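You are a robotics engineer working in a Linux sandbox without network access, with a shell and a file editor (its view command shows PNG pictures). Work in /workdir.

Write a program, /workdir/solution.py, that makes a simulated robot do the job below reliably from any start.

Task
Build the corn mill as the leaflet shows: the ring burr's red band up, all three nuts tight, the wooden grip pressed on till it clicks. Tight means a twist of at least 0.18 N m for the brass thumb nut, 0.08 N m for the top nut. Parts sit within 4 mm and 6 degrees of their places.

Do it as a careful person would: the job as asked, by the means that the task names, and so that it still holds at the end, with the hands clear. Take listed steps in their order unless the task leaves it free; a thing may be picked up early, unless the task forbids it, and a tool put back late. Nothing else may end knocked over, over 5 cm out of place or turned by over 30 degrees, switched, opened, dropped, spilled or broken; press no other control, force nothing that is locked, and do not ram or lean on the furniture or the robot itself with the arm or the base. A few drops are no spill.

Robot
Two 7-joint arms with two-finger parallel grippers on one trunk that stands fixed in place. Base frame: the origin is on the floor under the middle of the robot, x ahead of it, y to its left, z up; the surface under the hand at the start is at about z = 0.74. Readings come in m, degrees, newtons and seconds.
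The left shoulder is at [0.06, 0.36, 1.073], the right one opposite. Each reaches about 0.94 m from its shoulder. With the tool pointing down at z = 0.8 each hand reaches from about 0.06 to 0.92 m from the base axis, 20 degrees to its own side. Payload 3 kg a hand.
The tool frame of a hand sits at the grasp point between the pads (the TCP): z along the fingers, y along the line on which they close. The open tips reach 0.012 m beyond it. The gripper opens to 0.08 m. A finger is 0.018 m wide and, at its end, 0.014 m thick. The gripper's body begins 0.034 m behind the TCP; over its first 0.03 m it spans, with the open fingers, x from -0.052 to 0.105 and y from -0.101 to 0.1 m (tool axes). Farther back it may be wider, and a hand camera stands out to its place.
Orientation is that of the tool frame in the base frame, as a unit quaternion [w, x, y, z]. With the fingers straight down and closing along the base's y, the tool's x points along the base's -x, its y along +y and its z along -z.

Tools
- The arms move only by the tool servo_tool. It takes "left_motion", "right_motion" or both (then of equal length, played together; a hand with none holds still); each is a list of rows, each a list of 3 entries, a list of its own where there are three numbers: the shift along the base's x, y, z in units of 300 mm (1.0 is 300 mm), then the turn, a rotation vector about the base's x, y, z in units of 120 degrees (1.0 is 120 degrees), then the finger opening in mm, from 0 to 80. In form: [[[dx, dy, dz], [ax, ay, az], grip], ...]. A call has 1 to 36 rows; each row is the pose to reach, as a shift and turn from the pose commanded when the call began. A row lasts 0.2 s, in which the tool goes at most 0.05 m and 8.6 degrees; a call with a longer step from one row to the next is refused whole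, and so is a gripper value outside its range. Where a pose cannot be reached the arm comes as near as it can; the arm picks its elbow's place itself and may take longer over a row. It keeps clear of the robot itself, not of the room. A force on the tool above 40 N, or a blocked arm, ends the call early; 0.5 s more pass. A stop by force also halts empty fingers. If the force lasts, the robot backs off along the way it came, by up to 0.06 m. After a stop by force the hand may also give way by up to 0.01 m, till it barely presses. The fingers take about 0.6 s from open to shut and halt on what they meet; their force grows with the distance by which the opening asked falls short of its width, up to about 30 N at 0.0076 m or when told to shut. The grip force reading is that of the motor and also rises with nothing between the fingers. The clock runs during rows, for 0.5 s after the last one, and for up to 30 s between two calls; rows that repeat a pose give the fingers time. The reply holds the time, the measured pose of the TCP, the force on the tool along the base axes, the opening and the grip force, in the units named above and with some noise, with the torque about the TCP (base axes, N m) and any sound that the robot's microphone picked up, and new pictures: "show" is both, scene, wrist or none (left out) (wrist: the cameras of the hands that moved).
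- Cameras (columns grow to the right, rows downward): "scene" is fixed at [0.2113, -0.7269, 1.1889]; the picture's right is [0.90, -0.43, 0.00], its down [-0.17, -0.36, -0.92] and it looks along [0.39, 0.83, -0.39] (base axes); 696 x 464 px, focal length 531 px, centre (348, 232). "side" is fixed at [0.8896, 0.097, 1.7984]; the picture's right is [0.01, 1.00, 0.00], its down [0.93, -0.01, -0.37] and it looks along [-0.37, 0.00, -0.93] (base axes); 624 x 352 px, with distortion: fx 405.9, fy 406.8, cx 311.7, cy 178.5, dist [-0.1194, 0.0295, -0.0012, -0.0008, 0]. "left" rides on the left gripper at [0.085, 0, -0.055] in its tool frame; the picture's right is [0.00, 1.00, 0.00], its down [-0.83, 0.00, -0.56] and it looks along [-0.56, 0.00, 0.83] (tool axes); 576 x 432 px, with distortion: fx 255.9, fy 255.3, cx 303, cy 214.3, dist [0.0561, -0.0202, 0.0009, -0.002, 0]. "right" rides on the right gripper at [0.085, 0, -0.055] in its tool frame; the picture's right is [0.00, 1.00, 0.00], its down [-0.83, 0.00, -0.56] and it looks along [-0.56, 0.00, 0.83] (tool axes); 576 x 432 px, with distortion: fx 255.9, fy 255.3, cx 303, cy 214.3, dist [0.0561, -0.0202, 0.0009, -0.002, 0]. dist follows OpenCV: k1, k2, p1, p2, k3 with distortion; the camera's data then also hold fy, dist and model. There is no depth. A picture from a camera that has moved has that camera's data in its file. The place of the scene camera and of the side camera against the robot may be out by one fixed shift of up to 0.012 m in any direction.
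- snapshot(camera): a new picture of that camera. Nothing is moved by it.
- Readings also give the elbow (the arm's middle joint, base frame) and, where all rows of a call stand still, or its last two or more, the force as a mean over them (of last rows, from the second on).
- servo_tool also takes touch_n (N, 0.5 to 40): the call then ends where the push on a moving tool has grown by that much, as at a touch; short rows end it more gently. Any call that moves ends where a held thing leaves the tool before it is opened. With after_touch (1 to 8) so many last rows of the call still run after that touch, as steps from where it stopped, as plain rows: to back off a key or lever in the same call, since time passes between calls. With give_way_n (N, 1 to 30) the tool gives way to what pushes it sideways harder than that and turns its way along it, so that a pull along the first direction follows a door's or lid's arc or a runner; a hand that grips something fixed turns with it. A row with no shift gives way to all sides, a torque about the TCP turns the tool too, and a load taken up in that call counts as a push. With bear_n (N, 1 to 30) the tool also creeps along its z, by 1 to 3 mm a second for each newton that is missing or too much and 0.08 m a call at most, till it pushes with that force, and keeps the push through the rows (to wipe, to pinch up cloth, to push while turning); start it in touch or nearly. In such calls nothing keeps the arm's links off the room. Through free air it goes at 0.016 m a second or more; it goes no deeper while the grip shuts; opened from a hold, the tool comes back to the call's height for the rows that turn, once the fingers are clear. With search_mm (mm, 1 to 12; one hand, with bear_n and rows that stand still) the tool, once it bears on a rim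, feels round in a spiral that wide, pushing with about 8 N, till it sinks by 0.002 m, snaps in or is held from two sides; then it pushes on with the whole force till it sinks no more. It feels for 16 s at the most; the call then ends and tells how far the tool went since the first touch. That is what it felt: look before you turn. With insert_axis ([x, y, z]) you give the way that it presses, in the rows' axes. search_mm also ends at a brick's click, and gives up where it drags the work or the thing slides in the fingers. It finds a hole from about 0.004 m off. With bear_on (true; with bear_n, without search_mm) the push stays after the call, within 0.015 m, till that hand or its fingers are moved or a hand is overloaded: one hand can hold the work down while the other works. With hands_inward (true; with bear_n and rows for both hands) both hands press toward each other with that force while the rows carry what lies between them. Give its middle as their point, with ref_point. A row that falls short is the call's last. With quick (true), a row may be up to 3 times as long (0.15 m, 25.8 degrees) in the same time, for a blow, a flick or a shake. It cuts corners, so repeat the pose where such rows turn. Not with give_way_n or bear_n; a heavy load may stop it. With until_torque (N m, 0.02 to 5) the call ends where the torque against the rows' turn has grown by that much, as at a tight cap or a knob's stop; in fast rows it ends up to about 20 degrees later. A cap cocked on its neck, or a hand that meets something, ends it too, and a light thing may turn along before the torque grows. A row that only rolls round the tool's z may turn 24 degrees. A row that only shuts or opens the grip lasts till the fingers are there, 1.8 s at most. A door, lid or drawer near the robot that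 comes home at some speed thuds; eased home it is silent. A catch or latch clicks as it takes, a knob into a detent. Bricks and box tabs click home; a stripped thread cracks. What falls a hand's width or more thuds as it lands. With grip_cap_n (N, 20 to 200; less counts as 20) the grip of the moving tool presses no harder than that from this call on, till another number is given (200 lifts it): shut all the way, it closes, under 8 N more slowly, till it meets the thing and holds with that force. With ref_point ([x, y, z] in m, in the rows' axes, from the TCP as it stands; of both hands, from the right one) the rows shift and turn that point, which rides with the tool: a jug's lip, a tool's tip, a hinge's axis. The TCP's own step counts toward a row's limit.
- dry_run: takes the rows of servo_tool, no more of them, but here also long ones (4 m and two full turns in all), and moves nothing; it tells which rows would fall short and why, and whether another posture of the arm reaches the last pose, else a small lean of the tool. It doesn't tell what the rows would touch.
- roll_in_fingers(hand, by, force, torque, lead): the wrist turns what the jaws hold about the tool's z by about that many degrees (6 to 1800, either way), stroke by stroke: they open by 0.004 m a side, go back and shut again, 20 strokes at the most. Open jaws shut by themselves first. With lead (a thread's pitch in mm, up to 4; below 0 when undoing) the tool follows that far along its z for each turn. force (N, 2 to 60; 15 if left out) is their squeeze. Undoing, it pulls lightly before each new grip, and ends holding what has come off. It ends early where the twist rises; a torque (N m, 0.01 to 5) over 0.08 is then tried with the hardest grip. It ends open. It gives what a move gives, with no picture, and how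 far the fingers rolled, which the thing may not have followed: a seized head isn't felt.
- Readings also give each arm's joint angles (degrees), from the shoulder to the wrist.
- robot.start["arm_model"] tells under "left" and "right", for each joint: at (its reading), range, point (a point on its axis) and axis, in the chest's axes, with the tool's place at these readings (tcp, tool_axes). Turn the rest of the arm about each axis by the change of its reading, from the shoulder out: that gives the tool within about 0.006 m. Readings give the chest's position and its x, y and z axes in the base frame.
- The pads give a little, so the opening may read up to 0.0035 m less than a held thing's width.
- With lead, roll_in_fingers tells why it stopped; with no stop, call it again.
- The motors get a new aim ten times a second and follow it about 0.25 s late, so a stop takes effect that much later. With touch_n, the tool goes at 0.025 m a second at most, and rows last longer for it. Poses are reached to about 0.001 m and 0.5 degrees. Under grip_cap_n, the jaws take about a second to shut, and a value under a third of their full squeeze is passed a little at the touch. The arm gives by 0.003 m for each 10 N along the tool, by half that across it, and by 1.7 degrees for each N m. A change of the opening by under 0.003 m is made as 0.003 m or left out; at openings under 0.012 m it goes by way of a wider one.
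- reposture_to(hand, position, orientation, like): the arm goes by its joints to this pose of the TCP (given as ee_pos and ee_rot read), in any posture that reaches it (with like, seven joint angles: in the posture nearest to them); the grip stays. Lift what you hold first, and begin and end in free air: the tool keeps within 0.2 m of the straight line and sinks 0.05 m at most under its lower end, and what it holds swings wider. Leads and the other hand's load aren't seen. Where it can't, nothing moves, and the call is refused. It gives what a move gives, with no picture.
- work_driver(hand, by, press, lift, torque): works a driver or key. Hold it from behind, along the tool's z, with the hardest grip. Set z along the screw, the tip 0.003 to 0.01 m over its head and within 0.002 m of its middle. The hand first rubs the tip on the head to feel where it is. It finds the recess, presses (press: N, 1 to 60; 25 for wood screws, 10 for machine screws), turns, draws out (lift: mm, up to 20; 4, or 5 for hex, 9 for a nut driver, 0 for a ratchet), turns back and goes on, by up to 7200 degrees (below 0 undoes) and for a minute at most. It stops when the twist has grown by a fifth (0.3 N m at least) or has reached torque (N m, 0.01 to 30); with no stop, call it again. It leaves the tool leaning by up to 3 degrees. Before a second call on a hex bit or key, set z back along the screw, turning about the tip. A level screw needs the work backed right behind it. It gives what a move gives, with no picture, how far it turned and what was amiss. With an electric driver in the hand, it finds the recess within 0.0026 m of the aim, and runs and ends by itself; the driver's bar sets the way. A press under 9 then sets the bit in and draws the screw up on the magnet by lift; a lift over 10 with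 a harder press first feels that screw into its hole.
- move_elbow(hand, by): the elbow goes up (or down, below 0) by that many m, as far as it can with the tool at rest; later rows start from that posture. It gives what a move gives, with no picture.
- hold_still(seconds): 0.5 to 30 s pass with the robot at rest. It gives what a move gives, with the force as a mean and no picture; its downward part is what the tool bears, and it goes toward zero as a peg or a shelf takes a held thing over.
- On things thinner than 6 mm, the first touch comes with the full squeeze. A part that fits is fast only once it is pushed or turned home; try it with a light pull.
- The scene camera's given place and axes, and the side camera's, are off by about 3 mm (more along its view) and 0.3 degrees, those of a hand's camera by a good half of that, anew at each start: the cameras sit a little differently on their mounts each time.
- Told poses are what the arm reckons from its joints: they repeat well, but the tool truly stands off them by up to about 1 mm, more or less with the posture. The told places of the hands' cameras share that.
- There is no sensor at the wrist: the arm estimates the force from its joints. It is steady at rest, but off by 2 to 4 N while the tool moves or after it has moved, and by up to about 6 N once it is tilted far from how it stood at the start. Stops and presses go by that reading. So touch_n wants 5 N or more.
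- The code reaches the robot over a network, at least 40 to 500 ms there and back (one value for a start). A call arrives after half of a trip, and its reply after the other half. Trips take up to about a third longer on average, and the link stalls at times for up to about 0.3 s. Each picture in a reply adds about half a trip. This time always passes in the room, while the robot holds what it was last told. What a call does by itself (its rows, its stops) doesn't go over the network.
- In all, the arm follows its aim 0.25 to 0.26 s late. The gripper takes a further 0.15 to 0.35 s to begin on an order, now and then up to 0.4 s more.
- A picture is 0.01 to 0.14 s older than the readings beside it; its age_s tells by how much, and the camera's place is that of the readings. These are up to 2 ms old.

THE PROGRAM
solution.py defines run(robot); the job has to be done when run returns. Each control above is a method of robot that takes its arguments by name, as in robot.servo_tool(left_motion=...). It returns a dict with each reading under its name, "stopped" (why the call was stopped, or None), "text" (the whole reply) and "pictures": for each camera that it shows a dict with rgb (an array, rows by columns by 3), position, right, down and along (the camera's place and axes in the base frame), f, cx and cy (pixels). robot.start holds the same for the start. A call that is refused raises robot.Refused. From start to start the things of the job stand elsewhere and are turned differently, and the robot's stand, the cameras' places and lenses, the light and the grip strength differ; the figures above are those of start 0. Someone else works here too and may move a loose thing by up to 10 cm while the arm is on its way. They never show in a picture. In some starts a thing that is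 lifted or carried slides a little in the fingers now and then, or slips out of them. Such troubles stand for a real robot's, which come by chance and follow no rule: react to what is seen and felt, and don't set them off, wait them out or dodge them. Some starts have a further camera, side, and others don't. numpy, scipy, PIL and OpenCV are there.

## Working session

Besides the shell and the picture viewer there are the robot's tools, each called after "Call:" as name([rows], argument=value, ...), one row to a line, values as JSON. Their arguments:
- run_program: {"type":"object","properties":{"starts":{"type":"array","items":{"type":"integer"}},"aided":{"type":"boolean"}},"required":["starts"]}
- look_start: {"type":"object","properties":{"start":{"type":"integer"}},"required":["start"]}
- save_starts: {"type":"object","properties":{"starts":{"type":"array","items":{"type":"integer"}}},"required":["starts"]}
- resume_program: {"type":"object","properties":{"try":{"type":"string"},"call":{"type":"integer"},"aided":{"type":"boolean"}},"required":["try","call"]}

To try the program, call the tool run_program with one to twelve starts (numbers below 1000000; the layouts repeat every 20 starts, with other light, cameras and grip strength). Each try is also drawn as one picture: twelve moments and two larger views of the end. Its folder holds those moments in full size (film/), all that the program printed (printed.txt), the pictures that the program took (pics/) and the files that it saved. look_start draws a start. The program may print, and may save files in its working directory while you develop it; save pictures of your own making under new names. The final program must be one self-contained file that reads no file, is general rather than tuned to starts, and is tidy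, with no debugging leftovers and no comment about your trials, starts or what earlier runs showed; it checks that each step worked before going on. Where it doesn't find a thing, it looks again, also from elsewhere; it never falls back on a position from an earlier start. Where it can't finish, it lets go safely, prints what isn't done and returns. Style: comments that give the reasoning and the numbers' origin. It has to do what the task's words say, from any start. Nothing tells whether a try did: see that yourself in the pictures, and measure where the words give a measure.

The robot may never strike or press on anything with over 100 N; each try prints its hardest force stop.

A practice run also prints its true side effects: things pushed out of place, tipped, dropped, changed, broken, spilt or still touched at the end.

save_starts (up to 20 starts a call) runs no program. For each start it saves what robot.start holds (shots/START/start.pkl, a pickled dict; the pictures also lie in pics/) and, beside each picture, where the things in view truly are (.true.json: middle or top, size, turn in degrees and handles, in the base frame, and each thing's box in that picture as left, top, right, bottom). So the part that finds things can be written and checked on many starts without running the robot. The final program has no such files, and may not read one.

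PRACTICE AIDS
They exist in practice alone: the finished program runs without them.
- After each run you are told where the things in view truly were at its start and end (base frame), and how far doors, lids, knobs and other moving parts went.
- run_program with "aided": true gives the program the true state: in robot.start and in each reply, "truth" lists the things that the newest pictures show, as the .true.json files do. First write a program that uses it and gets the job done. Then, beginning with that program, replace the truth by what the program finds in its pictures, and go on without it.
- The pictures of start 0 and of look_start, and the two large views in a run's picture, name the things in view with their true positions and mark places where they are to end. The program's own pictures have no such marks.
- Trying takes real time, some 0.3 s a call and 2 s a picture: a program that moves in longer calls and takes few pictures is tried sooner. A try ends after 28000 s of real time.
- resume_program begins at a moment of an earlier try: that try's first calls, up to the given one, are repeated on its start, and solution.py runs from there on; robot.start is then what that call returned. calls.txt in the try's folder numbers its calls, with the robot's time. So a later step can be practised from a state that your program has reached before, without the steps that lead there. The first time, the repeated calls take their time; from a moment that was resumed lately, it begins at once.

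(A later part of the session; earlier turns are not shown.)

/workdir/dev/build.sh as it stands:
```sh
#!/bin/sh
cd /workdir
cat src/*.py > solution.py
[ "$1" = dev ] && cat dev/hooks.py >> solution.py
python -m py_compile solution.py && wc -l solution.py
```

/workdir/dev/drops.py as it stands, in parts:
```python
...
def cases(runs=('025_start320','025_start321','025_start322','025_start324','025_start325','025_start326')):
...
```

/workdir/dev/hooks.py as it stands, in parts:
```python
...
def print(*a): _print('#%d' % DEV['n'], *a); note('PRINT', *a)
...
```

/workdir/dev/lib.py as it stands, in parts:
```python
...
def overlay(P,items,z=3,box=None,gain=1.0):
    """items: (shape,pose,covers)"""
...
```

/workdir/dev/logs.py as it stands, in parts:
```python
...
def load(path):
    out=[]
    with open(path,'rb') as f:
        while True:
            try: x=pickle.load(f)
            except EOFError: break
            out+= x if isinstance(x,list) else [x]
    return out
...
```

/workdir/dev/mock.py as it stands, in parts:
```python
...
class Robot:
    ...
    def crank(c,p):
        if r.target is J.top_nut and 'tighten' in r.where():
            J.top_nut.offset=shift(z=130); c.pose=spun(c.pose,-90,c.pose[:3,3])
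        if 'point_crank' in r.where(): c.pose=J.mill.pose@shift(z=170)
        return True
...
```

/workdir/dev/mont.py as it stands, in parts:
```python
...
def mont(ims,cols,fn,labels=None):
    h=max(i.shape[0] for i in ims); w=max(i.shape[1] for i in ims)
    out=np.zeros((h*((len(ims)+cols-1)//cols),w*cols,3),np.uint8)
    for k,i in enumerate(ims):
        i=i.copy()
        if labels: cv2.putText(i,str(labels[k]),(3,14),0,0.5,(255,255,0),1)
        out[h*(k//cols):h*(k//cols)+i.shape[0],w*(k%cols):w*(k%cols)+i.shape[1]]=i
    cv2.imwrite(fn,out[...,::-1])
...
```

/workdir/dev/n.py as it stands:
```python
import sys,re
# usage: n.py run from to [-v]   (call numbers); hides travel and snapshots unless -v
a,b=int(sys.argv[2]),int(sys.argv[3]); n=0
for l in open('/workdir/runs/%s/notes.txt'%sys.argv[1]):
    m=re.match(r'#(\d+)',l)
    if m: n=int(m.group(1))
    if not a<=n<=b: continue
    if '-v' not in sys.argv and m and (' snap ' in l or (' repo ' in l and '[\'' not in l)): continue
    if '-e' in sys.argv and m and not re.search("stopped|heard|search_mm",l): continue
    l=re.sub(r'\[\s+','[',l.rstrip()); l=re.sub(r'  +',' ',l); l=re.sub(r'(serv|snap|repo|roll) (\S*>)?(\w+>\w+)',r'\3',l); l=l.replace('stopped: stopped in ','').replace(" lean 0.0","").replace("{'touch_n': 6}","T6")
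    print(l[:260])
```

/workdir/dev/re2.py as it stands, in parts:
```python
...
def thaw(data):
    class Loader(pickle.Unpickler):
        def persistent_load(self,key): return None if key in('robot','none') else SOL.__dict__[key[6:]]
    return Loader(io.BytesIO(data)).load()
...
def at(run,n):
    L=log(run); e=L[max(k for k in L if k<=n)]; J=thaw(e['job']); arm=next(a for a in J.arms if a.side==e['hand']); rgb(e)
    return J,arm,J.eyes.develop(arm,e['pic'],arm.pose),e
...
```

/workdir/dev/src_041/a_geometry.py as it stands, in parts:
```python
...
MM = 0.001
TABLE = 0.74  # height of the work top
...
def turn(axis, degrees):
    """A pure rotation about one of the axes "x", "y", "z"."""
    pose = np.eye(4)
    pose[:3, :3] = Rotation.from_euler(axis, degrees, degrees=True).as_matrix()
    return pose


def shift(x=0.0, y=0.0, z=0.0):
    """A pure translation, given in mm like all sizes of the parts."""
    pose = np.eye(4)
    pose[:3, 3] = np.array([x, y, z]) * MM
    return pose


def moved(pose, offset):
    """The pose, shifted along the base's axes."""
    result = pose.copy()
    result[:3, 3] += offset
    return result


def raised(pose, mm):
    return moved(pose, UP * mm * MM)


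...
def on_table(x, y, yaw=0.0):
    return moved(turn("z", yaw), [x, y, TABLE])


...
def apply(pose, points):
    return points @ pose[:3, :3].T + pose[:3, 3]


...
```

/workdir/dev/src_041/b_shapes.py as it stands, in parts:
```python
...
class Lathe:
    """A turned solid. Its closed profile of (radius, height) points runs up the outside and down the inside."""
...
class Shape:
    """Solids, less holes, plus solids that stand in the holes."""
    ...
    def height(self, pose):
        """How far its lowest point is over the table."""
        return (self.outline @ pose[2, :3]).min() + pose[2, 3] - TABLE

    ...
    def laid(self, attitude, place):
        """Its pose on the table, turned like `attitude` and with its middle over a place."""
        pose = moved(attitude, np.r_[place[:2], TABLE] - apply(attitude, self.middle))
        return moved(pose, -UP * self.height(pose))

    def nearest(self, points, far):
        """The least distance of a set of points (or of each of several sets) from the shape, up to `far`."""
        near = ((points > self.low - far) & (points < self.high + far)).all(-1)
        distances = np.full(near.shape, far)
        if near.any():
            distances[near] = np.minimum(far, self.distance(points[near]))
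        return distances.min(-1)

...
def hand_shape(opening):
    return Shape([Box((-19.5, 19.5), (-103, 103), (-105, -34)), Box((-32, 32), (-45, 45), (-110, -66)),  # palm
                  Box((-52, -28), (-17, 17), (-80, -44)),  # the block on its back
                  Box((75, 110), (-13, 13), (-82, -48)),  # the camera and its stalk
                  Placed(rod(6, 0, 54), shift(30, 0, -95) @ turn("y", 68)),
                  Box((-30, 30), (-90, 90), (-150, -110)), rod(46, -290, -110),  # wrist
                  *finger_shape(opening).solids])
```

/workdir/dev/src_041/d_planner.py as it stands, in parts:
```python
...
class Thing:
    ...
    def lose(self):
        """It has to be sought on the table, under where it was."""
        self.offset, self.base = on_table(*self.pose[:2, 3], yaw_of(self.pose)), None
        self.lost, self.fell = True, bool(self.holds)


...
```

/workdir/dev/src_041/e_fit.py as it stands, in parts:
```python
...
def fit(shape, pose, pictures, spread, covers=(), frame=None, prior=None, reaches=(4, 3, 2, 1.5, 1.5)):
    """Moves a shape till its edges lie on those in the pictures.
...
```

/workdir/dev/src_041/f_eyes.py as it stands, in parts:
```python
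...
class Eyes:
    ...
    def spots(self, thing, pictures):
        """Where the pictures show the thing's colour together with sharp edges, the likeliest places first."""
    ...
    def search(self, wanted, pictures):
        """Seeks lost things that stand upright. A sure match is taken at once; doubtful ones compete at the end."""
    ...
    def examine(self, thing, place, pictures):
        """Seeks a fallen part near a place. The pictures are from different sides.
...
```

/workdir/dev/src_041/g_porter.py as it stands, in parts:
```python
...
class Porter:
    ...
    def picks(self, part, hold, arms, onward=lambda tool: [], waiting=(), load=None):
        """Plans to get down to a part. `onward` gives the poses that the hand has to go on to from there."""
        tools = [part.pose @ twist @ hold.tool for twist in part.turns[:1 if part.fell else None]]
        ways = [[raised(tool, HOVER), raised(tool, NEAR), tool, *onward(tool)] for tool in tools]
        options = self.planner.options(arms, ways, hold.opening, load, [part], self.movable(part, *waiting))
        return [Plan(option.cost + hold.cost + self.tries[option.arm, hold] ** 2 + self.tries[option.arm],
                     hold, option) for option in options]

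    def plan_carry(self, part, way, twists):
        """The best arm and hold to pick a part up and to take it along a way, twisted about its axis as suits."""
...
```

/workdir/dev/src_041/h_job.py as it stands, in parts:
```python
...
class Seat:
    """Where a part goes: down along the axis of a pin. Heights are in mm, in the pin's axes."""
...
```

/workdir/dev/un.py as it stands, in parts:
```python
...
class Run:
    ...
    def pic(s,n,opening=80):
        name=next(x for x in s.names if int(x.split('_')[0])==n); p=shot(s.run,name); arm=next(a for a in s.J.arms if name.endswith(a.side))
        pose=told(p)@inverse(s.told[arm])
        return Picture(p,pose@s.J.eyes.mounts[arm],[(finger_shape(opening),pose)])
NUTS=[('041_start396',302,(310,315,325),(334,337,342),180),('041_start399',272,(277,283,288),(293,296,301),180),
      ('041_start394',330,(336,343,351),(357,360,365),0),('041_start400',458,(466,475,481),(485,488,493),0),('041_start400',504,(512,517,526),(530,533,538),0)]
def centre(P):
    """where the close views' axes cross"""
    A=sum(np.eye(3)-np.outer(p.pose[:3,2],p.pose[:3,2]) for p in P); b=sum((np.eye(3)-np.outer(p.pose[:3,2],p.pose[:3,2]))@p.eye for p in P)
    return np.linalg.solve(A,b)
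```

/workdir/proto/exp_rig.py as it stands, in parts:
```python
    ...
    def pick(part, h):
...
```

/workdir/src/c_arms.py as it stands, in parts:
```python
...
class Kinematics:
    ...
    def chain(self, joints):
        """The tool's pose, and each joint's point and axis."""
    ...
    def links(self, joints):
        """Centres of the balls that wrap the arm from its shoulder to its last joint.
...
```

View /workdir/v/a.png

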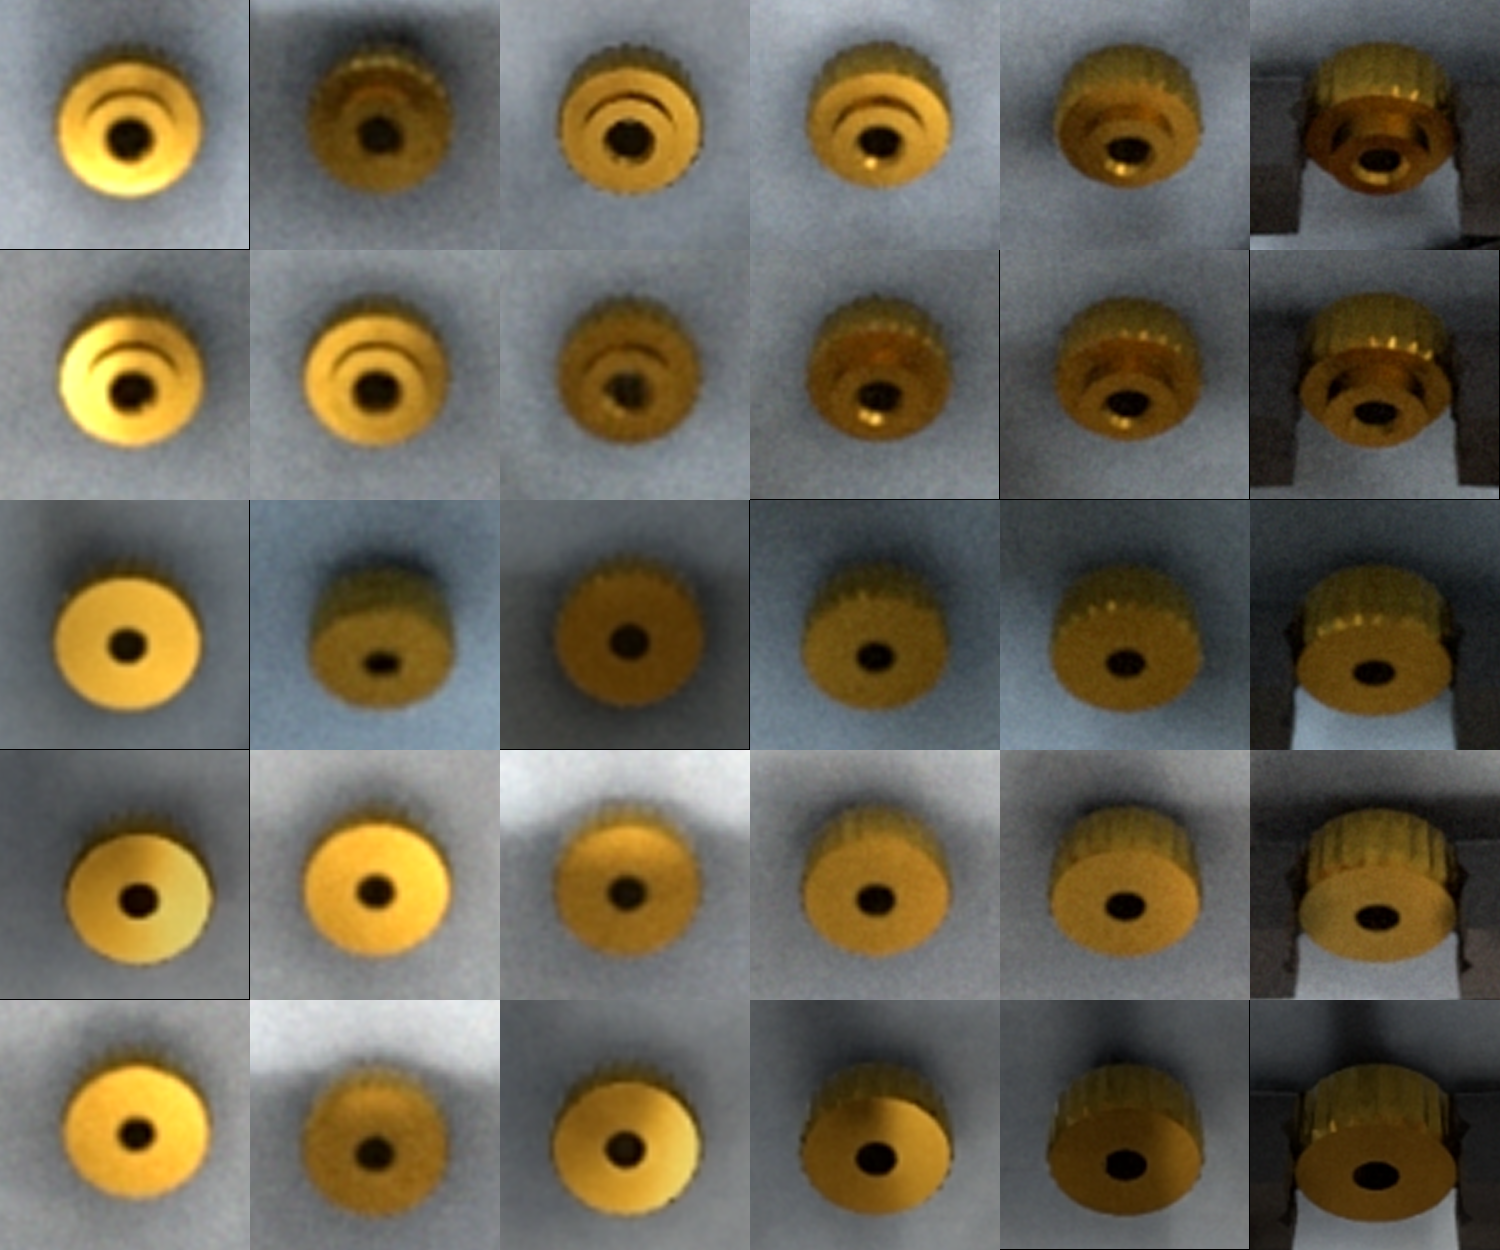

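```bash
cd /workdir/dev; ls; cat drops.py | head -40; ls exp_*; python - <<'E'
from drops import *
import collections
C=collections.defaultdict(list)
for c in cases(): C[c['name']].append((c['run'],round(c['truth']['tilt']),len(c['views'])))
for k,v in C.items(): print(k,[x[1:] for x in v])
E
```

```text
band.py
base.py
bodyfits.pkl
build.sh
cam.py
collect.py
cover.py
drops.py
e1.py
e2.py
e3.py
e4.py
e5.py
e6.py
ed.py
exam.py
exp.py
exp_cling.py
exp_drop.py
exp_edge.py
exp_right.py
exp_slip.py
hooks.py
kin.py
layouts.pkl
lib.py
logs.py
mock.py
mont.py
mounts.pkl
n.py
nut.py
pad.py
re2.py
refine.py
replay.py
resume.txt
rk.py
short.py
slips.txt
slipstat.py
solution_041.py
sp0.py
sp1.py
sp2.py
sp3.py
sp_poses.pkl
src_023
src_024
src_028
src_034
src_040
src_041
surveys.py
sv2.py
t1.py
t10.py
t11.py
t12.py
t13.py
t14.py
t15.py
t16.py
t17.py
t18.py
t19.py
t2.py
t20.py
t21.py
t22.py
t23.py
t24.py
t25.py
t26.py
t27.py
t28.py
t29.py
t3.py
t30.py
t31.py
t32.py
t33.py
t4.py
t40.py
t5.py
t6.py
t7.py
t8.py
t9.py
t_a.py
t_e.py
t_exam.py
t_exam2.py
t_load.py
top.py
un.py
x.py
from re2 import *
import re,ast
def cases(runs=('025_start320','025_start321','025_start322','025_start324','025_start325','025_start326')):
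    out=[]
    for r in runs:
        L=log(r)
        for l in open('/workdir/runs/%s/notes.txt'%r):
            if l.startswith('DROP'):
                i=l.index('{'); cur=dict(run=r,name=l[5:i].strip(),truth=ast.literal_eval(l[i:]),views=[]); out.append(cur)
            if l.startswith('VIEWED'):
                n=int(l.split()[-1])
                if n in L: cur['views'].append(n)
    return out
if __name__=='__main__':
    ims=[];lab=[]
    for c in cases():
        if c['truth']['tilt']<10 or not c['views']: continue
        J,arm,P,e=at(c['run'],c['views'][min(1,len(c['views'])-1)])
        px=P.project(np.array(c['truth']['centre'])); r=max(c['truth']['size'])*0.75/P.pixel_size(np.array(c['truth']['centre']))+8
        ims.append(crop(e['pic']['rgb'],*px,r,115/r,gain=1.2)); lab.append('%s %s %d'%(c['run'][-3:],c['name'][:6],c['truth']['tilt']))
    mont(ims,6,'/workdir/v/a.png',lab)
exp_cling.py
exp_drop.py
exp_edge.py
exp_right.py
exp_slip.py
spindle [(83, 3), (96, 2), (102, 3), (102, 3), (86, 3), (96, 1)]
cone burr [(0, 3), (0, 3), (0, 3), (0, 3), (0, 3), (0, 3)]
ring burr [(0, 3), (0, 3), (0, 3), (0, 3), (0, 3), (90, 3)]
hopper [(180, 3), (39, 3), (64, 3), (161, 3), (0, 3)]
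thumb nut [(0, 3), (0, 3), (0, 3), (0, 3), (0, 3), (0, 3), (0, 3), (0, 3), (0, 3), (0, 3), (0, 3)]
spacer [(0, 3), (0, 3), (0, 3), (0, 3), (0, 3)]
top nut [(0, 3), (0, 3), (0, 3), (0, 3), (0, 3), (0, 3)]
grip [(0, 3), (88, 3), (88, 3), (88, 3), (88, 2), (88, 3)]
crank [(0, 3), (0, 3), (0, 3), (0, 3), (127, 3)]
bridge [(0, 3), (0, 3), (0, 2), (0, 3)]
drawer [(0, 3), (0, 3), (0, 3), (90, 3), (0, 3)]
```

```bash
cd /workdir/dev; cat exp_drop.py; cat exp_right.py; cat exp_edge.py; cat ed.py; cat slipstat.py | head -30; grep -h -E "examine" ../runs/0[2-4]*/notes.txt | sed -E 's/\[.[0-9]\.[0-9]+\/.*//' | awk '{$2="";$3="";$4="";print}' | grep -E "nut|spacer|cone|ring|grip" | grep truetilt | cut -c1-170
```

```text
def run(robot):
    robot = Spy(robot); job = Job(robot); DEV['job'] = job; DEV['truth'] = robot.start.get('truth', [])
    with open('log.pkl', 'ab') as f: pickle.dump(dict(n=0, where='start', start={k: v for k, v in robot.start.items()}), f)
    job.attempt(job.find_all)
    rng = np.random.default_rng(int(robot.start['left_ee_pos'][0] * 1e4))
    parts = [job.spindle, job.cone, job.ring, job.hopper, *job.thumb_nuts, job.spacer, job.top_nut, job.grip, job.crank, job.bridge, job.drawer]
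    for part in parts:
        try:
            job.tries.clear()
            job.find(part.root)
            plan = cheapest(plan for h in part.holds for plan in job.picks(part, h, job.arms) if not plan.pick.blockers)
            if plan is None: note('SKIP', part.name); continue
            before = part.pose
            arm = job.take(part, plan)
            to = unit(np.r_[(job.mill.pose - arm.pose)[:2, 3], 0]) * 0.7 + UP * 0.7
            far = np.linalg.norm((job.mill.pose - arm.pose)[:2, 3])
            k = int(rng.integers(0, 5)) if far > 0.25 else int(rng.integers(0, 2))
            if far < 0.2: to = UP + np.r_[rng.normal(size=2) * 0.2, 0]
            arm.held = None; part.lose()
            rows = [[list(to * 0.025 * (i + 1) / 0.3), [0, 0, 0], 0 if i < k else arm.release + 6] for i in range(k + 3)]
            arm.grip = min(80, arm.release + 6)
            arm.call('servo_tool', **{arm.side + '_motion': rows}, touch_n=None) if False else arm.call('servo_tool', **{arm.side + '_motion': rows})
            job.recover(); arm.call('hold_still', seconds=3)
            ts = []
            for cam in ('scene', arm.side):
                ts += [t for t in robot.robot.snapshot(camera=cam)['truth'] if t['name'] == TRUE_NAME.get(part.name, part.name)]; DEV['n'] += 1
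            others = [n.pose[:2, 3] for n in job.thumb_nuts if n is not part]
            if part in job.thumb_nuts: ts = [t for t in ts if np.linalg.norm(np.array(t['centre'][:2]) - others[0]) > 0.012]
            if not ts: _print('DROP', part.name, 'k', k, 'not seen'); continue
            t = ts[0]; c = np.array(t['centre'])
            _print('DROP', part.name, 'k', k, 'went %.0f' % (np.linalg.norm(c[:2] - before[:2, 3]) / MM), 'tilt', t['tilt'], 'z', t['foot_top_z'])
            note('DROP', part.name, t)
            part.pose = on_table(*c[:2]) @ (shift(-70, 0, 6) @ turn('y', 90) if part is job.spindle else shift(*-part.shape.middle[:2] / MM))
            if c[2] < 0.7: continue
            for d in (0.36, 0.2, 0.2):
                job.view(np.r_[c[:2], TABLE] + np.r_[rng.normal(size=2) * 0.05 * d, 0], d); note('VIEWED', part.name, d, DEV['n'])
            part.lost = False
        except Trouble as e:
            _print('trouble', part.name, e)
            job.attempt(job.recover)
    job.attempt(job.clear_hands)
    pickle.dump(dict(job=freeze(job), step=1), open('state_%d.pkl' % DEV['n'], 'wb'))

def run(robot):
    robot = Spy(robot); job = Job(robot); DEV['job'] = job; DEV['truth'] = robot.start.get('truth', [])
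    with open('log.pkl', 'ab') as f: pickle.dump(dict(n=0, where='start', start={k: v for k, v in robot.start.items()}), f)
    job.attempt(job.find_all)
    rng = np.random.default_rng(int(robot.start['left_ee_pos'][0] * 1e4))
    def state(part):
        ts = []
        for cam in ('scene', 'left', 'right'):
            ts += [t for t in robot.robot.snapshot(camera=cam)['truth'] if t['name'] == TRUE_NAME.get(part.name, part.name)]; DEV['n'] += 1
            if ts: break
        return [(t['tilt'], t['foot_top_z']) for t in ts[:2]]
    for part in [job.grip, job.hopper, job.ring, [job.cone, job.spacer, job.top_nut, job.thumb_nuts[0]][rng.integers(4)]]:
        try:
            job.tries.clear(); job.find(part.root)
            plan = job.plan_lift(part, ())
            if plan is None or plan.pick.blockers: _print('SKIP', part.name); continue
            before = part.pose
            arm = job.take(part, plan)
            place = before[:3, 3] + 0.06 * rng.uniform() * unit(job.mill.pose[:3, 3] - before[:3, 3]) + np.r_[rng.normal(size=2) * 0.02, 0]
            ways = []
            for _ in range(30):
                tilt = rng.choice([-1, 1]) * rng.uniform(45, 75) if part is not job.spindle else rng.uniform(-20, 20)
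                pose = raised(part.shape.laid(hand_down(rng.uniform(0, 360), tilt) @ part.offset, place + np.r_[rng.normal(size=2) * 0.02, 0]), rng.uniform(25, 60))
                ways.append([raised(pose, 40) @ inverse(part.offset), pose @ inverse(part.offset)])
            options = [o for o in job.planner.options([arm], ways, 60, (part.shape, part.offset)) if o.cost < 8]
            if not options: _print('SKIP', part.name, 'no drop pose'); job.put_down(arm); continue
            o = options[rng.integers(len(options))]; job.planner.start(o); arm.move(o.way[-1])
            arm.held = None; part.lose(); arm.set_grip(arm.release + 6); arm.call('hold_still', seconds=2); job.recover()
            _print('DROP', part.name, state(part), '#%d' % DEV['n']); note('==== DROP', part.name)
            pickle.dump(dict(job=freeze(job), step=1), open('state_%d.pkl' % DEV['n'], 'wb'))
            def stand():
                for count in range(5):
                    job.find(part.root)
                    if not part.fell: return _print('  stands after', count)
                    job.set_aside(part)
                raise Trouble('still lying')
            job.attempt(stand)
            _print('  END', part.name, state(part), '#%d' % DEV['n'])
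            if part.lost: part.fell = False
        except Trouble as e:
            _print('trouble', part.name, e)
            job.attempt(job.recover)
    job.clear_hands()

def run(robot):
    robot = Spy(robot); job = Job(robot); DEV['job'] = job
    with open('log.pkl', 'ab') as f: pickle.dump(dict(n=0, where='start', start={k: v for k, v in robot.start.items()}), f)
    job.attempt(job.find_all)
    rng = np.random.default_rng(1)
    for part in (job.bridge, job.crank):
        edges = 0
        for trial in range(4):
            def drop():
                for _ in range(5):
                    job.find(part)
                    plan = job.plan_lift(part, ())
                    if plan and not plan.pick.blockers and not part.fell: break
                    try: job.set_aside(part)
                    except Trouble as e: print('aside', e); job.recover()
                else: raise Trouble('no plan')
                arm = job.take(part, plan)
                for spot in job.free_spots(part, ())[:12]:
                    tools = [moved(turn('z', yaw) @ turn('x', s * rng.uniform(*((70, 85) if part is job.bridge else (88, 96)))) @ inverse(part.offset), [*spot, TABLE]) for yaw in range(0, 360, 45) for s in (1, -1)]
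                    tools = [raised(t, 4 - hand_shape(80).height(t) / MM) for t in tools]
                    if options := job.planner.options([arm], [[raised(t, 50), t] for t in tools], 40, (part.shape, part.offset)):
                        job.planner.start(options[0]); arm.move(options[0].way[-1], 10); break
                arm.let_go(); arm.move(raised(arm.pose, 120)); part.lose()
                robot.robot.hold_still(seconds=1); DEV['n'] += 1; ts = []
                for cam in ('scene', arm.side):
                    ts += [t['tilt'] for t in robot.robot.snapshot(camera=cam).get('truth', []) if t['name'] == part.name]; DEV['n'] += 1
                print('DROPPED', part.name, ts); return ts
            def right():
                for _ in range(6):
                    job.find(part)
                    print('  found lean %.0f fell %s' % (lean_of(part.pose), part.fell))
                    if not part.fell: return
                    DEV['edge'] = 1
                    job.set_aside(part)
                raise Trouble('not righted')
            try: ts = drop()
            except Trouble as e: print('drop failed', e); job.recover(); break
            edges += any(80 < t < 100 for t in ts)
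            if job.attempt(right) or DEV.pop('edge', 0): break
    job.clear_hands()
def edit(p,*pairs):
    p='/workdir/src/'+p if not p.startswith('/') else p
    s=open(p).read()
    for a,b in pairs:
        assert s.count(a)==1,(p,a,s.count(a))
        s=s.replace(a,b)
    open(p,'w').write(s)
def span(p,a,b):
    s=open('/workdir/src/'+p).read(); i=s.index(a); return s[i:s.index(b,i)]
import glob,re
for f in sorted(glob.glob('/workdir/runs/*/notes.txt')):
    L=open(f).read().split('\n'); t0=None
    for i,l in enumerate(L):
        if re.search(r'pinch>set_grip|take>set_grip',l): m=re.search(r' t(\d+)',l); t0=int(m[1])
        if 'PRINT' in l and 'slipped out' in l and not any('FORCED' in x for x in L[max(0,i-3):i]):
            p=[x for x in L[max(0,i-4):i] if x.startswith('#')]
            if not p: continue
            p=p[-1]; t=int(re.search(r' t(\d+)',p)[1]); pos=re.search(r'p\[(.*?)\]',p)
            nxt=next((x for x in L[i:i+60] if re.match(r'\s+(search|examine) ',x) and 'ERR' in x and l.split('the ')[1].split(' slipped')[0] in x),'')
            tilt=re.search(r'truetilt (\d+)',nxt)
            print(f.split('/')[3],l.split('the ')[1].split(' slipped')[0],'dt',t-t0 if t0 else None,p.split()[3][-35:],pos and pos[1],'tilt',tilt and tilt[1])
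examine    754.0] grip [-76.1 160.9 12.9] yaw 156.3 lean 87.8 ERR[0.5 0.5 4.0]!! truetilt 88 fell True
examine    754.0] grip [ 406.3 -136.7 17.3] yaw 18.7 lean 99.1 ERR[-1.2 0.0 3.2]!! truetilt 88 fell True
examine    754.0] grip [-71.5 150.5 32.5] yaw 58.0 lean 178.9 ERR[-0.2 1.0 -0.5] truetilt 180 fell True
examine    754.0] grip [-244.0 106.5 13.2] yaw -150.7 lean 88.0 ERR[ 0.4 -0.0 0.3] truetilt 88 fell True
examine    cone burr [ 299.6 -216.1 19.9] yaw 32.2 lean 109.7 ERR[-0.0 -0.3 15.5]!! truetilt 109 fell True
examine    754.0] grip [ 352.3 -120.7 29.8] yaw 175.9 lean 96.1 ERR[ 1.1 -1.9 0.5] truetilt 86 fell True
examine    754.0] grip [161.0 83.5 13.0] yaw -1.7 lean 87.5 ERR[ 1.1 -0.0 1.2] truetilt 88 fell True
examine    cone burr [-214.6 147.3 19.8] yaw 51.5 lean 109.5 ERR[ 0.4 -0.2 8.5]!! truetilt 109 fell True
examine    754.0] grip [454.4 116.8 13.3] yaw 107.8 lean 88.5 ERR[-0.5 0.4 3.2]!! truetilt 88 fell True
examine    spacer LOST [ 66.7 113.5 0.0] yaw -131.0 lean 0.0 ERR[-19.4 7.7 4.0]!! truetilt 90 fell True
examine    749.5] spacer [92.3 97.1 9.9] yaw -83.0 lean 91.1 ERR[-0.1 -0.8 3.7]!! truetilt 90 fell True
examine    749.6] top nut [129.8 173.7 19.3] yaw -88.2 lean 176.7 ERR[ 1.2 -0.3 -1.3] truetilt 180 trueyaw 101.0 fell True
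examine    749.6] top nut [217.3 200.2 19.2] yaw 160.4 lean 179.3 ERR[ 1.0 -0.5 -1.4] truetilt 180 trueyaw 146.0 fell True
examine    749.6] top nut [217.4 247.0 13.4] yaw 82.9 lean 93.1 ERR[-18.3 41.8 2.7]!! truetilt 180 trueyaw 163.0 fell True
examine    ring burr [-143.3 -199.9 29.3] yaw -123.6 lean 177.5 ERR[-1.1 0.8 1.1] truetilt 180 fell True
examine    ring burr [ -86.6 -289.2 27.3] yaw 117.8 lean 89.9 ERR[-0.1 0.3 15.2]!! truetilt 90 fell True
examine    754.0] grip [-167.3 259.9 13.2] yaw -61.0 lean 88.1 ERR[0.1 0.3 4.3]!! truetilt 88 fell True
examine    754.0] grip [-146.5 300.9 13.1] yaw 11.7 lean 87.5 ERR[0.2 0.2 1.2] truetilt 88 fell True
```

```bash
cd /workdir/dev; cat > t41.py <<'E'
from un import *
data=[]
for run,far,close,near,lean in NUTS[:2]:
    R=Run(run); P=[R.pic(n) for n in close]+[R.pic(n,39) for n in near[:2]]; c=centre(P[:3]); c[2]=TABLE+0.0074
    part=R.J.thumb_nuts[0]; part.pose=on_table(*c[:2]); part.lose()
    spot=min(R.J.eyes.spots(part,P[:1]),key=lambda s:np.linalg.norm(s-c)); R.J.eyes.examine(part,spot,P[:3])
    data.append((P,apply(part.pose,part.shape.middle),R.pic(near[2],25)))
def mk(rb0,rb1,hb,rc,rh): return Shape([Lathe([(rc,0),(rb0,0),(rb1,hb),(12.6,hb),(12,14.8),(3.4,14.8),(rh,1.5)])])
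def score(par,verbose=False):
    S=mk(*par); out=[]
    for P,c,last in data:
        pose=S.laid(turn('x',180),c); f=fit(S,pose,P,(3,3,1.5,0,0,0),frame=moved(np.eye(4),c))
        g=fit(S,f.pose,[last],(2,2,1,0,0,0),frame=moved(np.eye(4),c))
        out.append((f.support,S.height(f.pose)/MM,g.support))
    if verbose: print(par,np.round(out,2).tolist())
    return np.mean([o[0]+0.5*o[2] for o in out])
par=[7.5,7.8,4.5,4.6,3.2]; score(par,True)
for it in range(2):
    for i in range(5):
        c=[]
        for d in (-0.8,-0.4,0,0.4,0.8):
            q=list(par); q[i]=round(q[i]+d/(it+1),2); c.append((score(q),q))
        par=max(c)[1]; print(i,[round(x[0],3) for x in c],par,flush=True)
score(par,True)
S=mk(*par); ims=[]
for P,c,last in data:
    for p in P+[last]:
        f=fit(S,S.laid(turn('x',180),c),[p],(2,2,1,0,0,0),frame=moved(np.eye(4),c)); ims.append(overlay(p,[(S,f.pose,[])],z=260,gain=1.3))
mont(ims,6,'/workdir/v/a.png')
E
python t41.py; cd ..; echo 14 > dev/last.txt; dev/build.sh dev
```

```text
[7.5, 7.8, 4.5, 4.6, 3.2] [[0.53, -0.92, 0.4], [0.53, -0.4, 0.46]]
0 [np.float64(0.635), np.float64(0.674), np.float64(0.746), np.float64(0.796), np.float64(0.787)] [7.9, 7.8, 4.5, 4.6, 3.2]
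1 [np.float64(0.756), np.float64(0.775), np.float64(0.796), np.float64(0.773), np.float64(0.746)] [7.9, 7.8, 4.5, 4.6, 3.2]
2 [np.float64(0.765), np.float64(0.776), np.float64(0.796), np.float64(0.792), np.float64(0.781)] [7.9, 7.8, 4.5, 4.6, 3.2]
3 [np.float64(0.779), np.float64(0.793), np.float64(0.796), np.float64(0.749), np.float64(0.72)] [7.9, 7.8, 4.5, 4.6, 3.2]
4 [np.float64(0.766), np.float64(0.775), np.float64(0.796), np.float64(0.818), np.float64(0.818)] [7.9, 7.8, 4.5, 4.6, 4.0]
0 [np.float64(0.767), np.float64(0.789), np.float64(0.818), np.float64(0.808), np.float64(0.81)] [7.9, 7.8, 4.5, 4.6, 4.0]
1 [np.float64(0.803), np.float64(0.816), np.float64(0.818), np.float64(0.811), np.float64(0.797)] [7.9, 7.8, 4.5, 4.6, 4.0]
2 [np.float64(0.81), np.float64(0.823), np.float64(0.818), np.float64(0.826), np.float64(0.816)] [7.9, 7.8, 4.7, 4.6, 4.0]
3 [np.float64(0.816), np.float64(0.807), np.float64(0.826), np.float64(0.808), np.float64(0.778)] [7.9, 7.8, 4.7, 4.6, 4.0]
4 [np.float64(0.815), np.float64(0.82), np.float64(0.826), np.float64(0.81), np.float64(0.802)] [7.9, 7.8, 4.7, 4.6, 4.0]
[7.9, 7.8, 4.7, 4.6, 4.0] [[0.56, -0.64, 0.52], [0.56, -0.19, 0.54]]
2508 solution.py
```

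Call:
run_program(starts=[397], aided=true)

```text
start 397: the program ran to its end; ended at 903 s after 384 calls; force stops 0; side effects: none; picture: runs/043_start397/film.png
truly, at the start (base frame, m): mill body middle [0.525, 0.025, 0.82], turned -92.0 degrees; meal drawer middle [0.322, 0.108, 0.758], turned -107.0 degrees; spindle middle [0.447, 0.193, 0.818], turned -81.0 degrees; cone burr middle [0.46, 0.407, 0.754], turned -37.0 degrees; ring burr middle [0.63, 0.337, 0.754], turned -21.0 degrees; copper hopper middle [0.32, 0.348, 0.765], turned 69.0 degrees; bridge middle [0.479, -0.41, 0.746], turned 122.0 degrees; spacer middle [0.499, -0.156, 0.75], turned -58.0 degrees; crank middle [0.351, -0.424, 0.751], turned -16.0 degrees; brass thumb nut middle [0.234, -0.035, 0.747], turned 36.0 degrees; brass thumb nut middle [0.301, -0.057, 0.747], turned -109.0 degrees; top nut middle [0.386, -0.056, 0.75], turned 0.0 degrees; wooden grip middle [0.26, -0.181, 0.756], turned 93.0 degrees; mill leaflet middle [0.755, 0.032, 0.873], turned -89.0 degrees; peg block middle [0.447, 0.193, 0.75], turned -81.0 degrees
truly, at the end (base frame, m): mill body middle [0.525, 0.025, 0.82], turned -92.0 degrees; meal drawer middle [0.522, 0.024, 0.772], turned -92.0 degrees; spindle middle [0.547, 0.024, 0.862], turned -154.0 degrees; cone burr middle [0.547, 0.024, 0.822], turned 151.0 degrees; ring burr middle [0.547, 0.024, 0.821], turned 128.0 degrees; copper hopper middle [0.547, 0.023, 0.852], turned -52.0 degrees; bridge middle [0.546, 0.024, 0.884], turned -93.0 degrees; spacer middle [0.547, 0.024, 0.9], turned 28.0 degrees; crank middle [0.351, -0.424, 0.751], turned -16.0 degrees; brass thumb nut middle [0.549, 0.088, 0.897], turned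 -124.0 degrees; brass thumb nut middle [0.545, -0.04, 0.897], turned 45.0 degrees; top nut middle [0.386, -0.056, 0.75], turned 0.0 degrees; wooden grip middle [0.26, -0.181, 0.756], turned 93.0 degrees
#306 Trouble: the spacer isn't where it was.
#336 Trouble: the right arm can't move so.
#339 Trouble: the right arm can't move so.
#342 Trouble: the right arm can't move so.
#345 Trouble: the right arm can't move so.
#348 Trouble: the right arm can't move so.
#351 Trouble: the right arm can't move so.
#354 Trouble: the right arm can't move so.
#357 Trouble: the right arm can't move so.
#357 Stopped, as the right arm can't move so. Not done: fit the crank, put the top nut on, tighten the top nut, point the crank along the bridge, put the grip on, press the grip home.
```

```bash
cd /workdir/dev; python n.py 043_start397 328 384 -v | cut -c1-220 | head -70; cat kin.py | head -40; grep -c REFUSED ../runs/0[2-4]*/notes.txt | grep -v ":0"
```

```text
#328 t824 stack>set_grip l p[1.3 0.6 165.6] yaw 0 lean 1 F[1.3 -0.1 1.9] w26.5
#329 t826 stack>retreat l p[0.9 0.1 230.3] yaw 0 lean 1 F[1.5 -0.2 -2.0] w26.5
#331 t827 check_seat>look l p[1.0 0.2 230.1] yaw 0 lean 1 F[1.6 -0.1 -2.0] w26.5 ['taken']
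 measure_mill mill body [546.3 24.6 739.9] yaw -91.9 ERR[-0.4 -1.2 -0.1] dyaw 0.1 sup (0.7s)
 measure_pin spindle [-0.0 -0.0 50.0] yaw 0.0 lean 0.2 ERR[-0.6 -0.5 -0.1] dyaw 2.1 trueyaw -154.0 sup 0.33/47 (0.0s)
 measure_rise spacer [-0.1 -0.1 151.0] yaw 0.0 lean 0.4 ERR[-0.8 -0.8 0.9] sup 0.81/72 (0.0s)
==== STEP 14 fit the crank at call 331 cpu 105
 PLAN crank right hold 1 cost 7.6
#332 t830 surround>set_grip r p[733.0 -221.8 410.5] yaw 47 lean 0 F[0.5 0.8 1.5] w29.8
#333 t832 travel>reposture l p[-423.8 4.9 336.5] yaw 69 lean 2 F[1.9 0.7 0.3] w26.5 q[-4 -6 -6 124 1 62 -34]
#334 t834 travel>reposture l p[-666.8 -269.2 410.1] yaw 137 lean 0 F[0.7 2.7 -1.1] w26.5 q[-52 -26 -2 133 -1 73 -9]
REFUSED reposture_to right stack>fetch>take>pinch>surround>start>travel>reposture it found no way there; nothing moved
#335 t837 travel>reposture r p[675.4 -161.9 229.1] yaw 145 lean 7 F[1.0 0.7 1.3] w29.8 q[6 -22 -49 151 -32 46 -71]
REFUSED reposture_to right stack>fetch>take>pinch>surround>start>travel>reposture it found no way there; nothing moved
#336 t838 travel>reposture r p[577.4 -148.2 139.5] yaw -160 lean 6 F[0.3 0.1 1.5] w29.8 q[35 -19 -72 160 -48 32 -102]
REFUSED reposture_to right stack>fetch>take>pinch>surround>start>travel>reposture it found no way there; nothing moved
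PRINT Trouble: the right arm can't move so.
#337 t843 serv recover r p[577.2 -148.7 229.4] yaw -160 lean 6 F[0.7 1.4 3.0] w29.8 {'touch_n': 15}
 PLAN crank right hold 1 cost 9.4
#338 t844 surround>set_grip r p[577.1 -148.7 229.6] yaw -160 lean 6 F[0.6 1.4 3.1] w29.8
REFUSED reposture_to right stack>fetch>take>pinch>surround>start>travel>reposture it found no way there; nothing moved
#339 t846 travel>reposture r p[511.4 -150.1 131.5] yaw -132 lean 3 F[1.0 0.1 2.9] w29.8 q[44 -27 -75 163 -54 36 -118]
REFUSED reposture_to right stack>fetch>take>pinch>surround>start>travel>reposture it found no way there; nothing moved
REFUSED reposture_to right stack>fetch>take>pinch>surround>start>travel>reposture it found no way there; nothing moved
PRINT Trouble: the right arm can't move so.
#340 t850 serv recover r p[511.0 -150.1 230.0] yaw -132 lean 3 F[0.2 0.1 1.5] w29.8 {'touch_n': 15}
 PLAN crank right hold 1 cost 13.5
#341 t852 surround>set_grip r p[510.9 -149.9 229.9] yaw -132 lean 3 F[0.1 0.1 1.6] w29.8
REFUSED reposture_to right stack>fetch>take>pinch>surround>start>travel>reposture it found no way there; nothing moved
#342 t854 travel>reposture r p[472.5 -154.5 130.0] yaw -117 lean 2 F[0.2 1.4 2.9] w29.8 q[49 -31 -76 164 -55 39 -127]
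REFUSED reposture_to right stack>fetch>take>pinch>surround>start>travel>reposture it found no way there; nothing moved
REFUSED reposture_to right stack>fetch>take>pinch>surround>start>travel>reposture it found no way there; nothing moved
PRINT Trouble: the right arm can't move so.
#343 t859 serv recover r p[472.5 -155.3 229.3] yaw -117 lean 2 F[0.6 1.5 1.7] w29.8 {'touch_n': 15}
 PLAN crank right hold 1 cost 19.5
#344 t860 surround>set_grip r p[472.5 -155.1 229.3] yaw -117 lean 2 F[0.7 1.6 1.8] w29.8
REFUSED reposture_to right stack>fetch>take>pinch>surround>start>travel>reposture it found no way there; nothing moved
#345 t862 travel>reposture r p[451.1 -158.6 128.9] yaw -110 lean 2 F[1.1 0.6 2.4] w29.8 q[51 -32 -76 165 -54 40 -132]
REFUSED reposture_to right stack>fetch>take>pinch>surround>start>travel>reposture it found no way there; nothing moved
REFUSED reposture_to right stack>fetch>take>pinch>surround>start>travel>reposture it found no way there; nothing moved
PRINT Trouble: the right arm can't move so.
#346 t866 serv recover r p[451.0 -158.7 230.1] yaw -110 lean 2 F[-0.7 0.3 1.6] w29.8 {'touch_n': 15}
 PLAN crank right hold 1 cost 27.5
#347 t868 surround>set_grip r p[451.0 -158.7 230.0] yaw -110 lean 2 F[-0.7 0.2 1.7] w29.8
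REFUSED reposture_to right stack>fetch>take>pinch>surround>start>travel>reposture it found no way there; nothing moved
#348 t870 travel>reposture r p[439.3 -160.0 129.5] yaw -107 lean 3 F[0.3 0.6 1.7] w29.8 q[52 -33 -75 166 -53 41 -134]
REFUSED reposture_to right stack>fetch>take>pinch>surround>start>travel>reposture it found no way there; nothing moved
REFUSED reposture_to right stack>fetch>take>pinch>surround>start>travel>reposture it found no way there; nothing moved
PRINT Trouble: the right arm can't move so.
#349 t874 serv recover r p[439.9 -160.1 230.1] yaw -107 lean 3 F[0.4 1.3 2.6] w29.8 {'touch_n': 15}
 PLAN crank right hold 1 cost 37.5
#350 t876 surround>set_grip r p[439.8 -160.2 230.0] yaw -107 lean 3 F[0.4 1.4 2.7] w29.8
REFUSED reposture_to right stack>fetch>take>pinch>surround>start>travel>reposture it found no way there; nothing moved
#351 t877 travel>reposture r p[433.8 -160.8 128.6] yaw -105 lean 3 F[-0.0 0.7 2.3] w29.8 q[54 -33 -76 166 -53 41 -135]
REFUSED reposture_to right stack>fetch>take>pinch>surround>start>travel>reposture it found no way there; nothing moved
REFUSED reposture_to right stack>fetch>take>pinch>surround>start>travel>reposture it found no way there; nothing moved
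PRINT Trouble: the right arm can't move so.
#352 t882 serv recover r p[434.0 -161.2 230.2] yaw -105 lean 3 F[0.6 1.2 1.5] w29.8 {'touch_n': 15}
 PLAN crank right hold 1 cost 49.5
#353 t884 surround>set_grip r p[434.0 -161.2 230.0] yaw -105 lean 3 F[0.6 1.3 1.5] w29.8
REFUSED reposture_to right stack>fetch>take>pinch>surround>start>travel>reposture it found no way there; nothing moved
#354 t886 travel>reposture r p[430.8 -161.2 129.1] yaw -104 lean 3 F[0.3 1.0 2.2] w29.8 q[54 -33 -75 166 -53 41 -136]
REFUSED reposture_to right stack>fetch>take>pinch>surround>start>travel>reposture it found no way there; nothing moved
REFUSED reposture_to right stack>fetch>take>pinch>surround>start>travel>reposture it found no way there; nothing moved
PRINT Trouble: the right arm can't move so.
#355 t890 serv recover r p[430.8 -161.6 229.8] yaw -104 lean 3 F[1.3 0.8 2.8] w29.8 {'touch_n': 15}
 PLAN crank right hold 1 cost 63.5
#356 t892 surround>set_grip r p[430.7 -161.7 229.6] yaw -104 lean 3 F[1.1 0.7 2.9] w29.8
REFUSED reposture_to right stack>fetch>take>pinch>surround>start>travel>reposture it found no way there; nothing moved
#357 t894 travel>reposture r p[428.9 -161.5 129.0] yaw -104 lean 3 F[0.2 1.6 3.6] w29.8 q[54 -34 -75 166 -53 41 -135]
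class Kinematics:
    def __init__(self, model, chest):
        self.at = np.radians(model["at"])
        self.low, self.high = np.radians(model["range"]).T
        self.point = np.array(model["point"]) + chest
        axis = np.array(model["axis"], float)
        self.axis = axis / np.linalg.norm(axis, axis=1)[:, None]
        self.tool = np.eye(4); self.tool[:3,:3]=Rot.from_matrix(np.array(model["tool_axes"]).T).as_matrix(); self.tool[:3,3]=np.array(model["tcp"]) + chest
    def links(self, q):
        q = np.atleast_2d(q); n=len(q)
        T = np.tile(np.eye(4), (n, 1, 1)); out = []
        for j in range(7):
            step = np.tile(np.eye(4), (n, 1, 1))
            step[:, :3, :3] = Rot.from_rotvec(np.outer(q[:, j] - self.at[j], self.axis[j])).as_matrix()
            step[:, :3, 3] = self.point[j] - step[:, :3, :3] @ self.point[j]
            T = T @ step; out.append(T)
        return np.stack(out, 1)
    def solve(self, poses, seeds, rounds=60, pull=1.0):
        q = np.array(seeds, float)
        mid, half = (self.high + self.low) / 2, (self.high - self.low) / 2
        for k in range(rounds):
            L = self.links(q); T = L[:, 6] @ self.tool
            err = np.c_[poses[:, :3, 3] - T[:, :3, 3], 0.3 * Rot.from_matrix(poses[:, :3, :3] @ T[:, :3, :3].transpose(0, 2, 1)).as_rotvec()]
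            ax = np.einsum("njab,jb->nja", L[:, :, :3, :3], self.axis)
            pt = np.einsum("njab,jb->nja", L[:, :, :3, :3], self.point) + L[:, :, :3, 3]
            J = np.concatenate([np.cross(ax, T[:, None, :3, 3] - pt), 0.3 * ax], 2).transpose(0, 2, 1)
            Jp = J.transpose(0, 2, 1) @ np.linalg.inv(J @ J.transpose(0, 2, 1) + 1e-4 * np.eye(6))
            want = -0.6 * ((q - mid) / half) ** 7; want[:, 2] -= 0.15 * q[:, 2]
            want *= pull * (k < rounds - 6)
            dq = want + np.einsum("nab,nb->na", Jp, err - np.einsum("nab,nb->na", J, want))
            dq /= np.maximum(1, np.abs(dq).max(1) / 0.35)[:, None]
            q = np.clip(q + dq, self.low, self.high)
        return q, np.linalg.norm(err, axis=1) < 0.001
../runs/022_start302/notes.txt:11
../runs/022_start306/notes.txt:10
../runs/023_start311/notes.txt:1
../runs/023_start315/notes.txt:3
../runs/023_start317/notes.txt:12
../runs/026_start330/notes.txt:1
../runs/027_start330/notes.txt:1
../runs/027_start331/notes.txt:1
../runs/027_start333/notes.txt:1
../runs/028_start337/notes.txt:6
../runs/028_start345/notes.txt:2
../runs/030_start353/notes.txt:1
../runs/034_start363/notes.txt:1
../runs/034_start365/notes.txt:1
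../runs/036_start371/notes.txt:2
../runs/036_start373/notes.txt:1
../runs/040_start377/notes.txt:6
../runs/040_start383/notes.txt:1
../runs/040_start385/notes.txt:3
../runs/043_start397/notes.txt:24
```

```bash
cd /workdir/dev; cat > t42.py <<'E'
from re2 import *
import re
J,arm,P,e=at('043_start397',331)
st=pickle.load(open('/workdir/runs/043_start397/state_331.pkl','rb')); J=thaw(st['job']); arm=J.arms[1]; K=arm.kinematics
seat=Seat(J.spindle,143,120); way=[seat.pin.pose@shift(z=z) for z in (147,120)]
for hold in J.crank.holds:
    for p in J.picks(J.crank,hold,J.arms): print(p.pick.arm.side,round(p.cost,1),np.degrees(p.pick.joints).round(),[b.name for b in p.pick.blockers])
plan=J.plan_carry(J.crank,[raised(way[0],21),*way],J.crank.turns); goal=plan.pick.joints; print(np.degrees(goal).round(), np.degrees(K.low),np.degrees(K.high))
def gaps(q):
    q=np.atleast_2d(q); tools=K.chain(q)[0]; B=K.links(q); n=len(q)
    B=B.reshape(n,7,11,3)  # share, segment
    def hand(pts): return hand_shape(80).nearest((pts-tools[:,None,:3,3])@tools[:,:3,:3],0.4)
    col=np.tile(K.column,(n,1,1)); sh=B[:,:,:2].reshape(n,-1,3); up=B[:,:,2:4].reshape(n,-1,3); wr=B[:,:,7:].reshape(n,-1,3)
    d=lambda a,b: np.linalg.norm(a[:,:,None]-b[:,None],axis=3).min((1,2))
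    return np.c_[hand(col),hand(sh),hand(up),d(wr,col),d(wr,sh),d(wr,up)]/MM
print('hand-col hand-shoulder hand-upper wrist-col wrist-sh wrist-up')
print('goal',gaps(goal).round())
Q=[]
for f in glob.glob('/workdir/runs/0[2-4]*/notes.txt'):
    for l in open(f):
        if m:=re.search(r' repo .* ([lr]) p\[.* q\[(.*?)\]',l): Q.append([float(x) for x in m[2].split()])
Q=np.array(Q); G=gaps(np.radians(Q)); print(len(Q)); 
for k in range(6):
    i=np.argsort(G[:,k])[:6]; print(k,G[i,k].round(),Q[i[0]],Q[i[3]])
print(np.sort(Q[:,3])[-30:])
print(gaps(np.radians([[54,-34,-75,166,-53,41,-135],[44,-27,-75,163,-54,36,-118]])).round())
E
python t42.py
```

```text
right 7.5 [  67.  -19.  -98.  169.  -66.   21. -131.] []
[  67.  -19.  -98.  169.  -66.   21. -131.] [-164.  -99. -164.    6. -164.  -33. -209.] [164.  99. 164. 174. 164. 179. 119.]
hand-col hand-shoulder hand-upper wrist-col wrist-sh wrist-up
goal [[239. 178. 246. 175. 105. 174.]]
7153
0 [108. 109. 109. 122. 128. 138.] [   1.   -5.   21.  170. -143.   11.  -18.] [  -6.  -14.   26.  169. -138.    1.  -22.]
1 [69. 71. 73. 81. 84. 97.] [  -2.   -5.   24.  170. -142.   11.  -18.] [  -6.  -14.   26.  169. -138.    1.  -22.]
2 [108. 109. 109. 122. 149. 150.] [   1.   -5.   21.  170. -143.   11.  -18.] [  -6.  -14.   26.  169. -138.    1.  -22.]
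3 [168. 169. 169. 178. 181. 182.] [   1.   -5.   21.  170. -143.   11.  -18.] [  -6.  -14.   26.  169. -138.    1.  -22.]
4 [133. 134. 135. 137. 137. 137.] [  48.  -31.  -76.  166.  -57.   38. -126.] [  54.  -33.  -76.  166.  -53.   41. -135.]
5 [171. 172. 172. 178. 178. 178.] [   1.   -5.   21.  170. -143.   11.  -18.] [  -8.  -34.   32.  167. -111.  -13.  -41.]
[165. 166. 166. 166. 166. 166. 166. 166. 166. 166. 167. 167. 167. 168. 168. 168. 168. 169. 169. 169. 169. 169. 169. 170. 170. 170. 170. 170. 170. 170.]
[[261. 218. 277. 197. 137. 185.]
 [285. 222. 289. 212. 152. 193.]]
```

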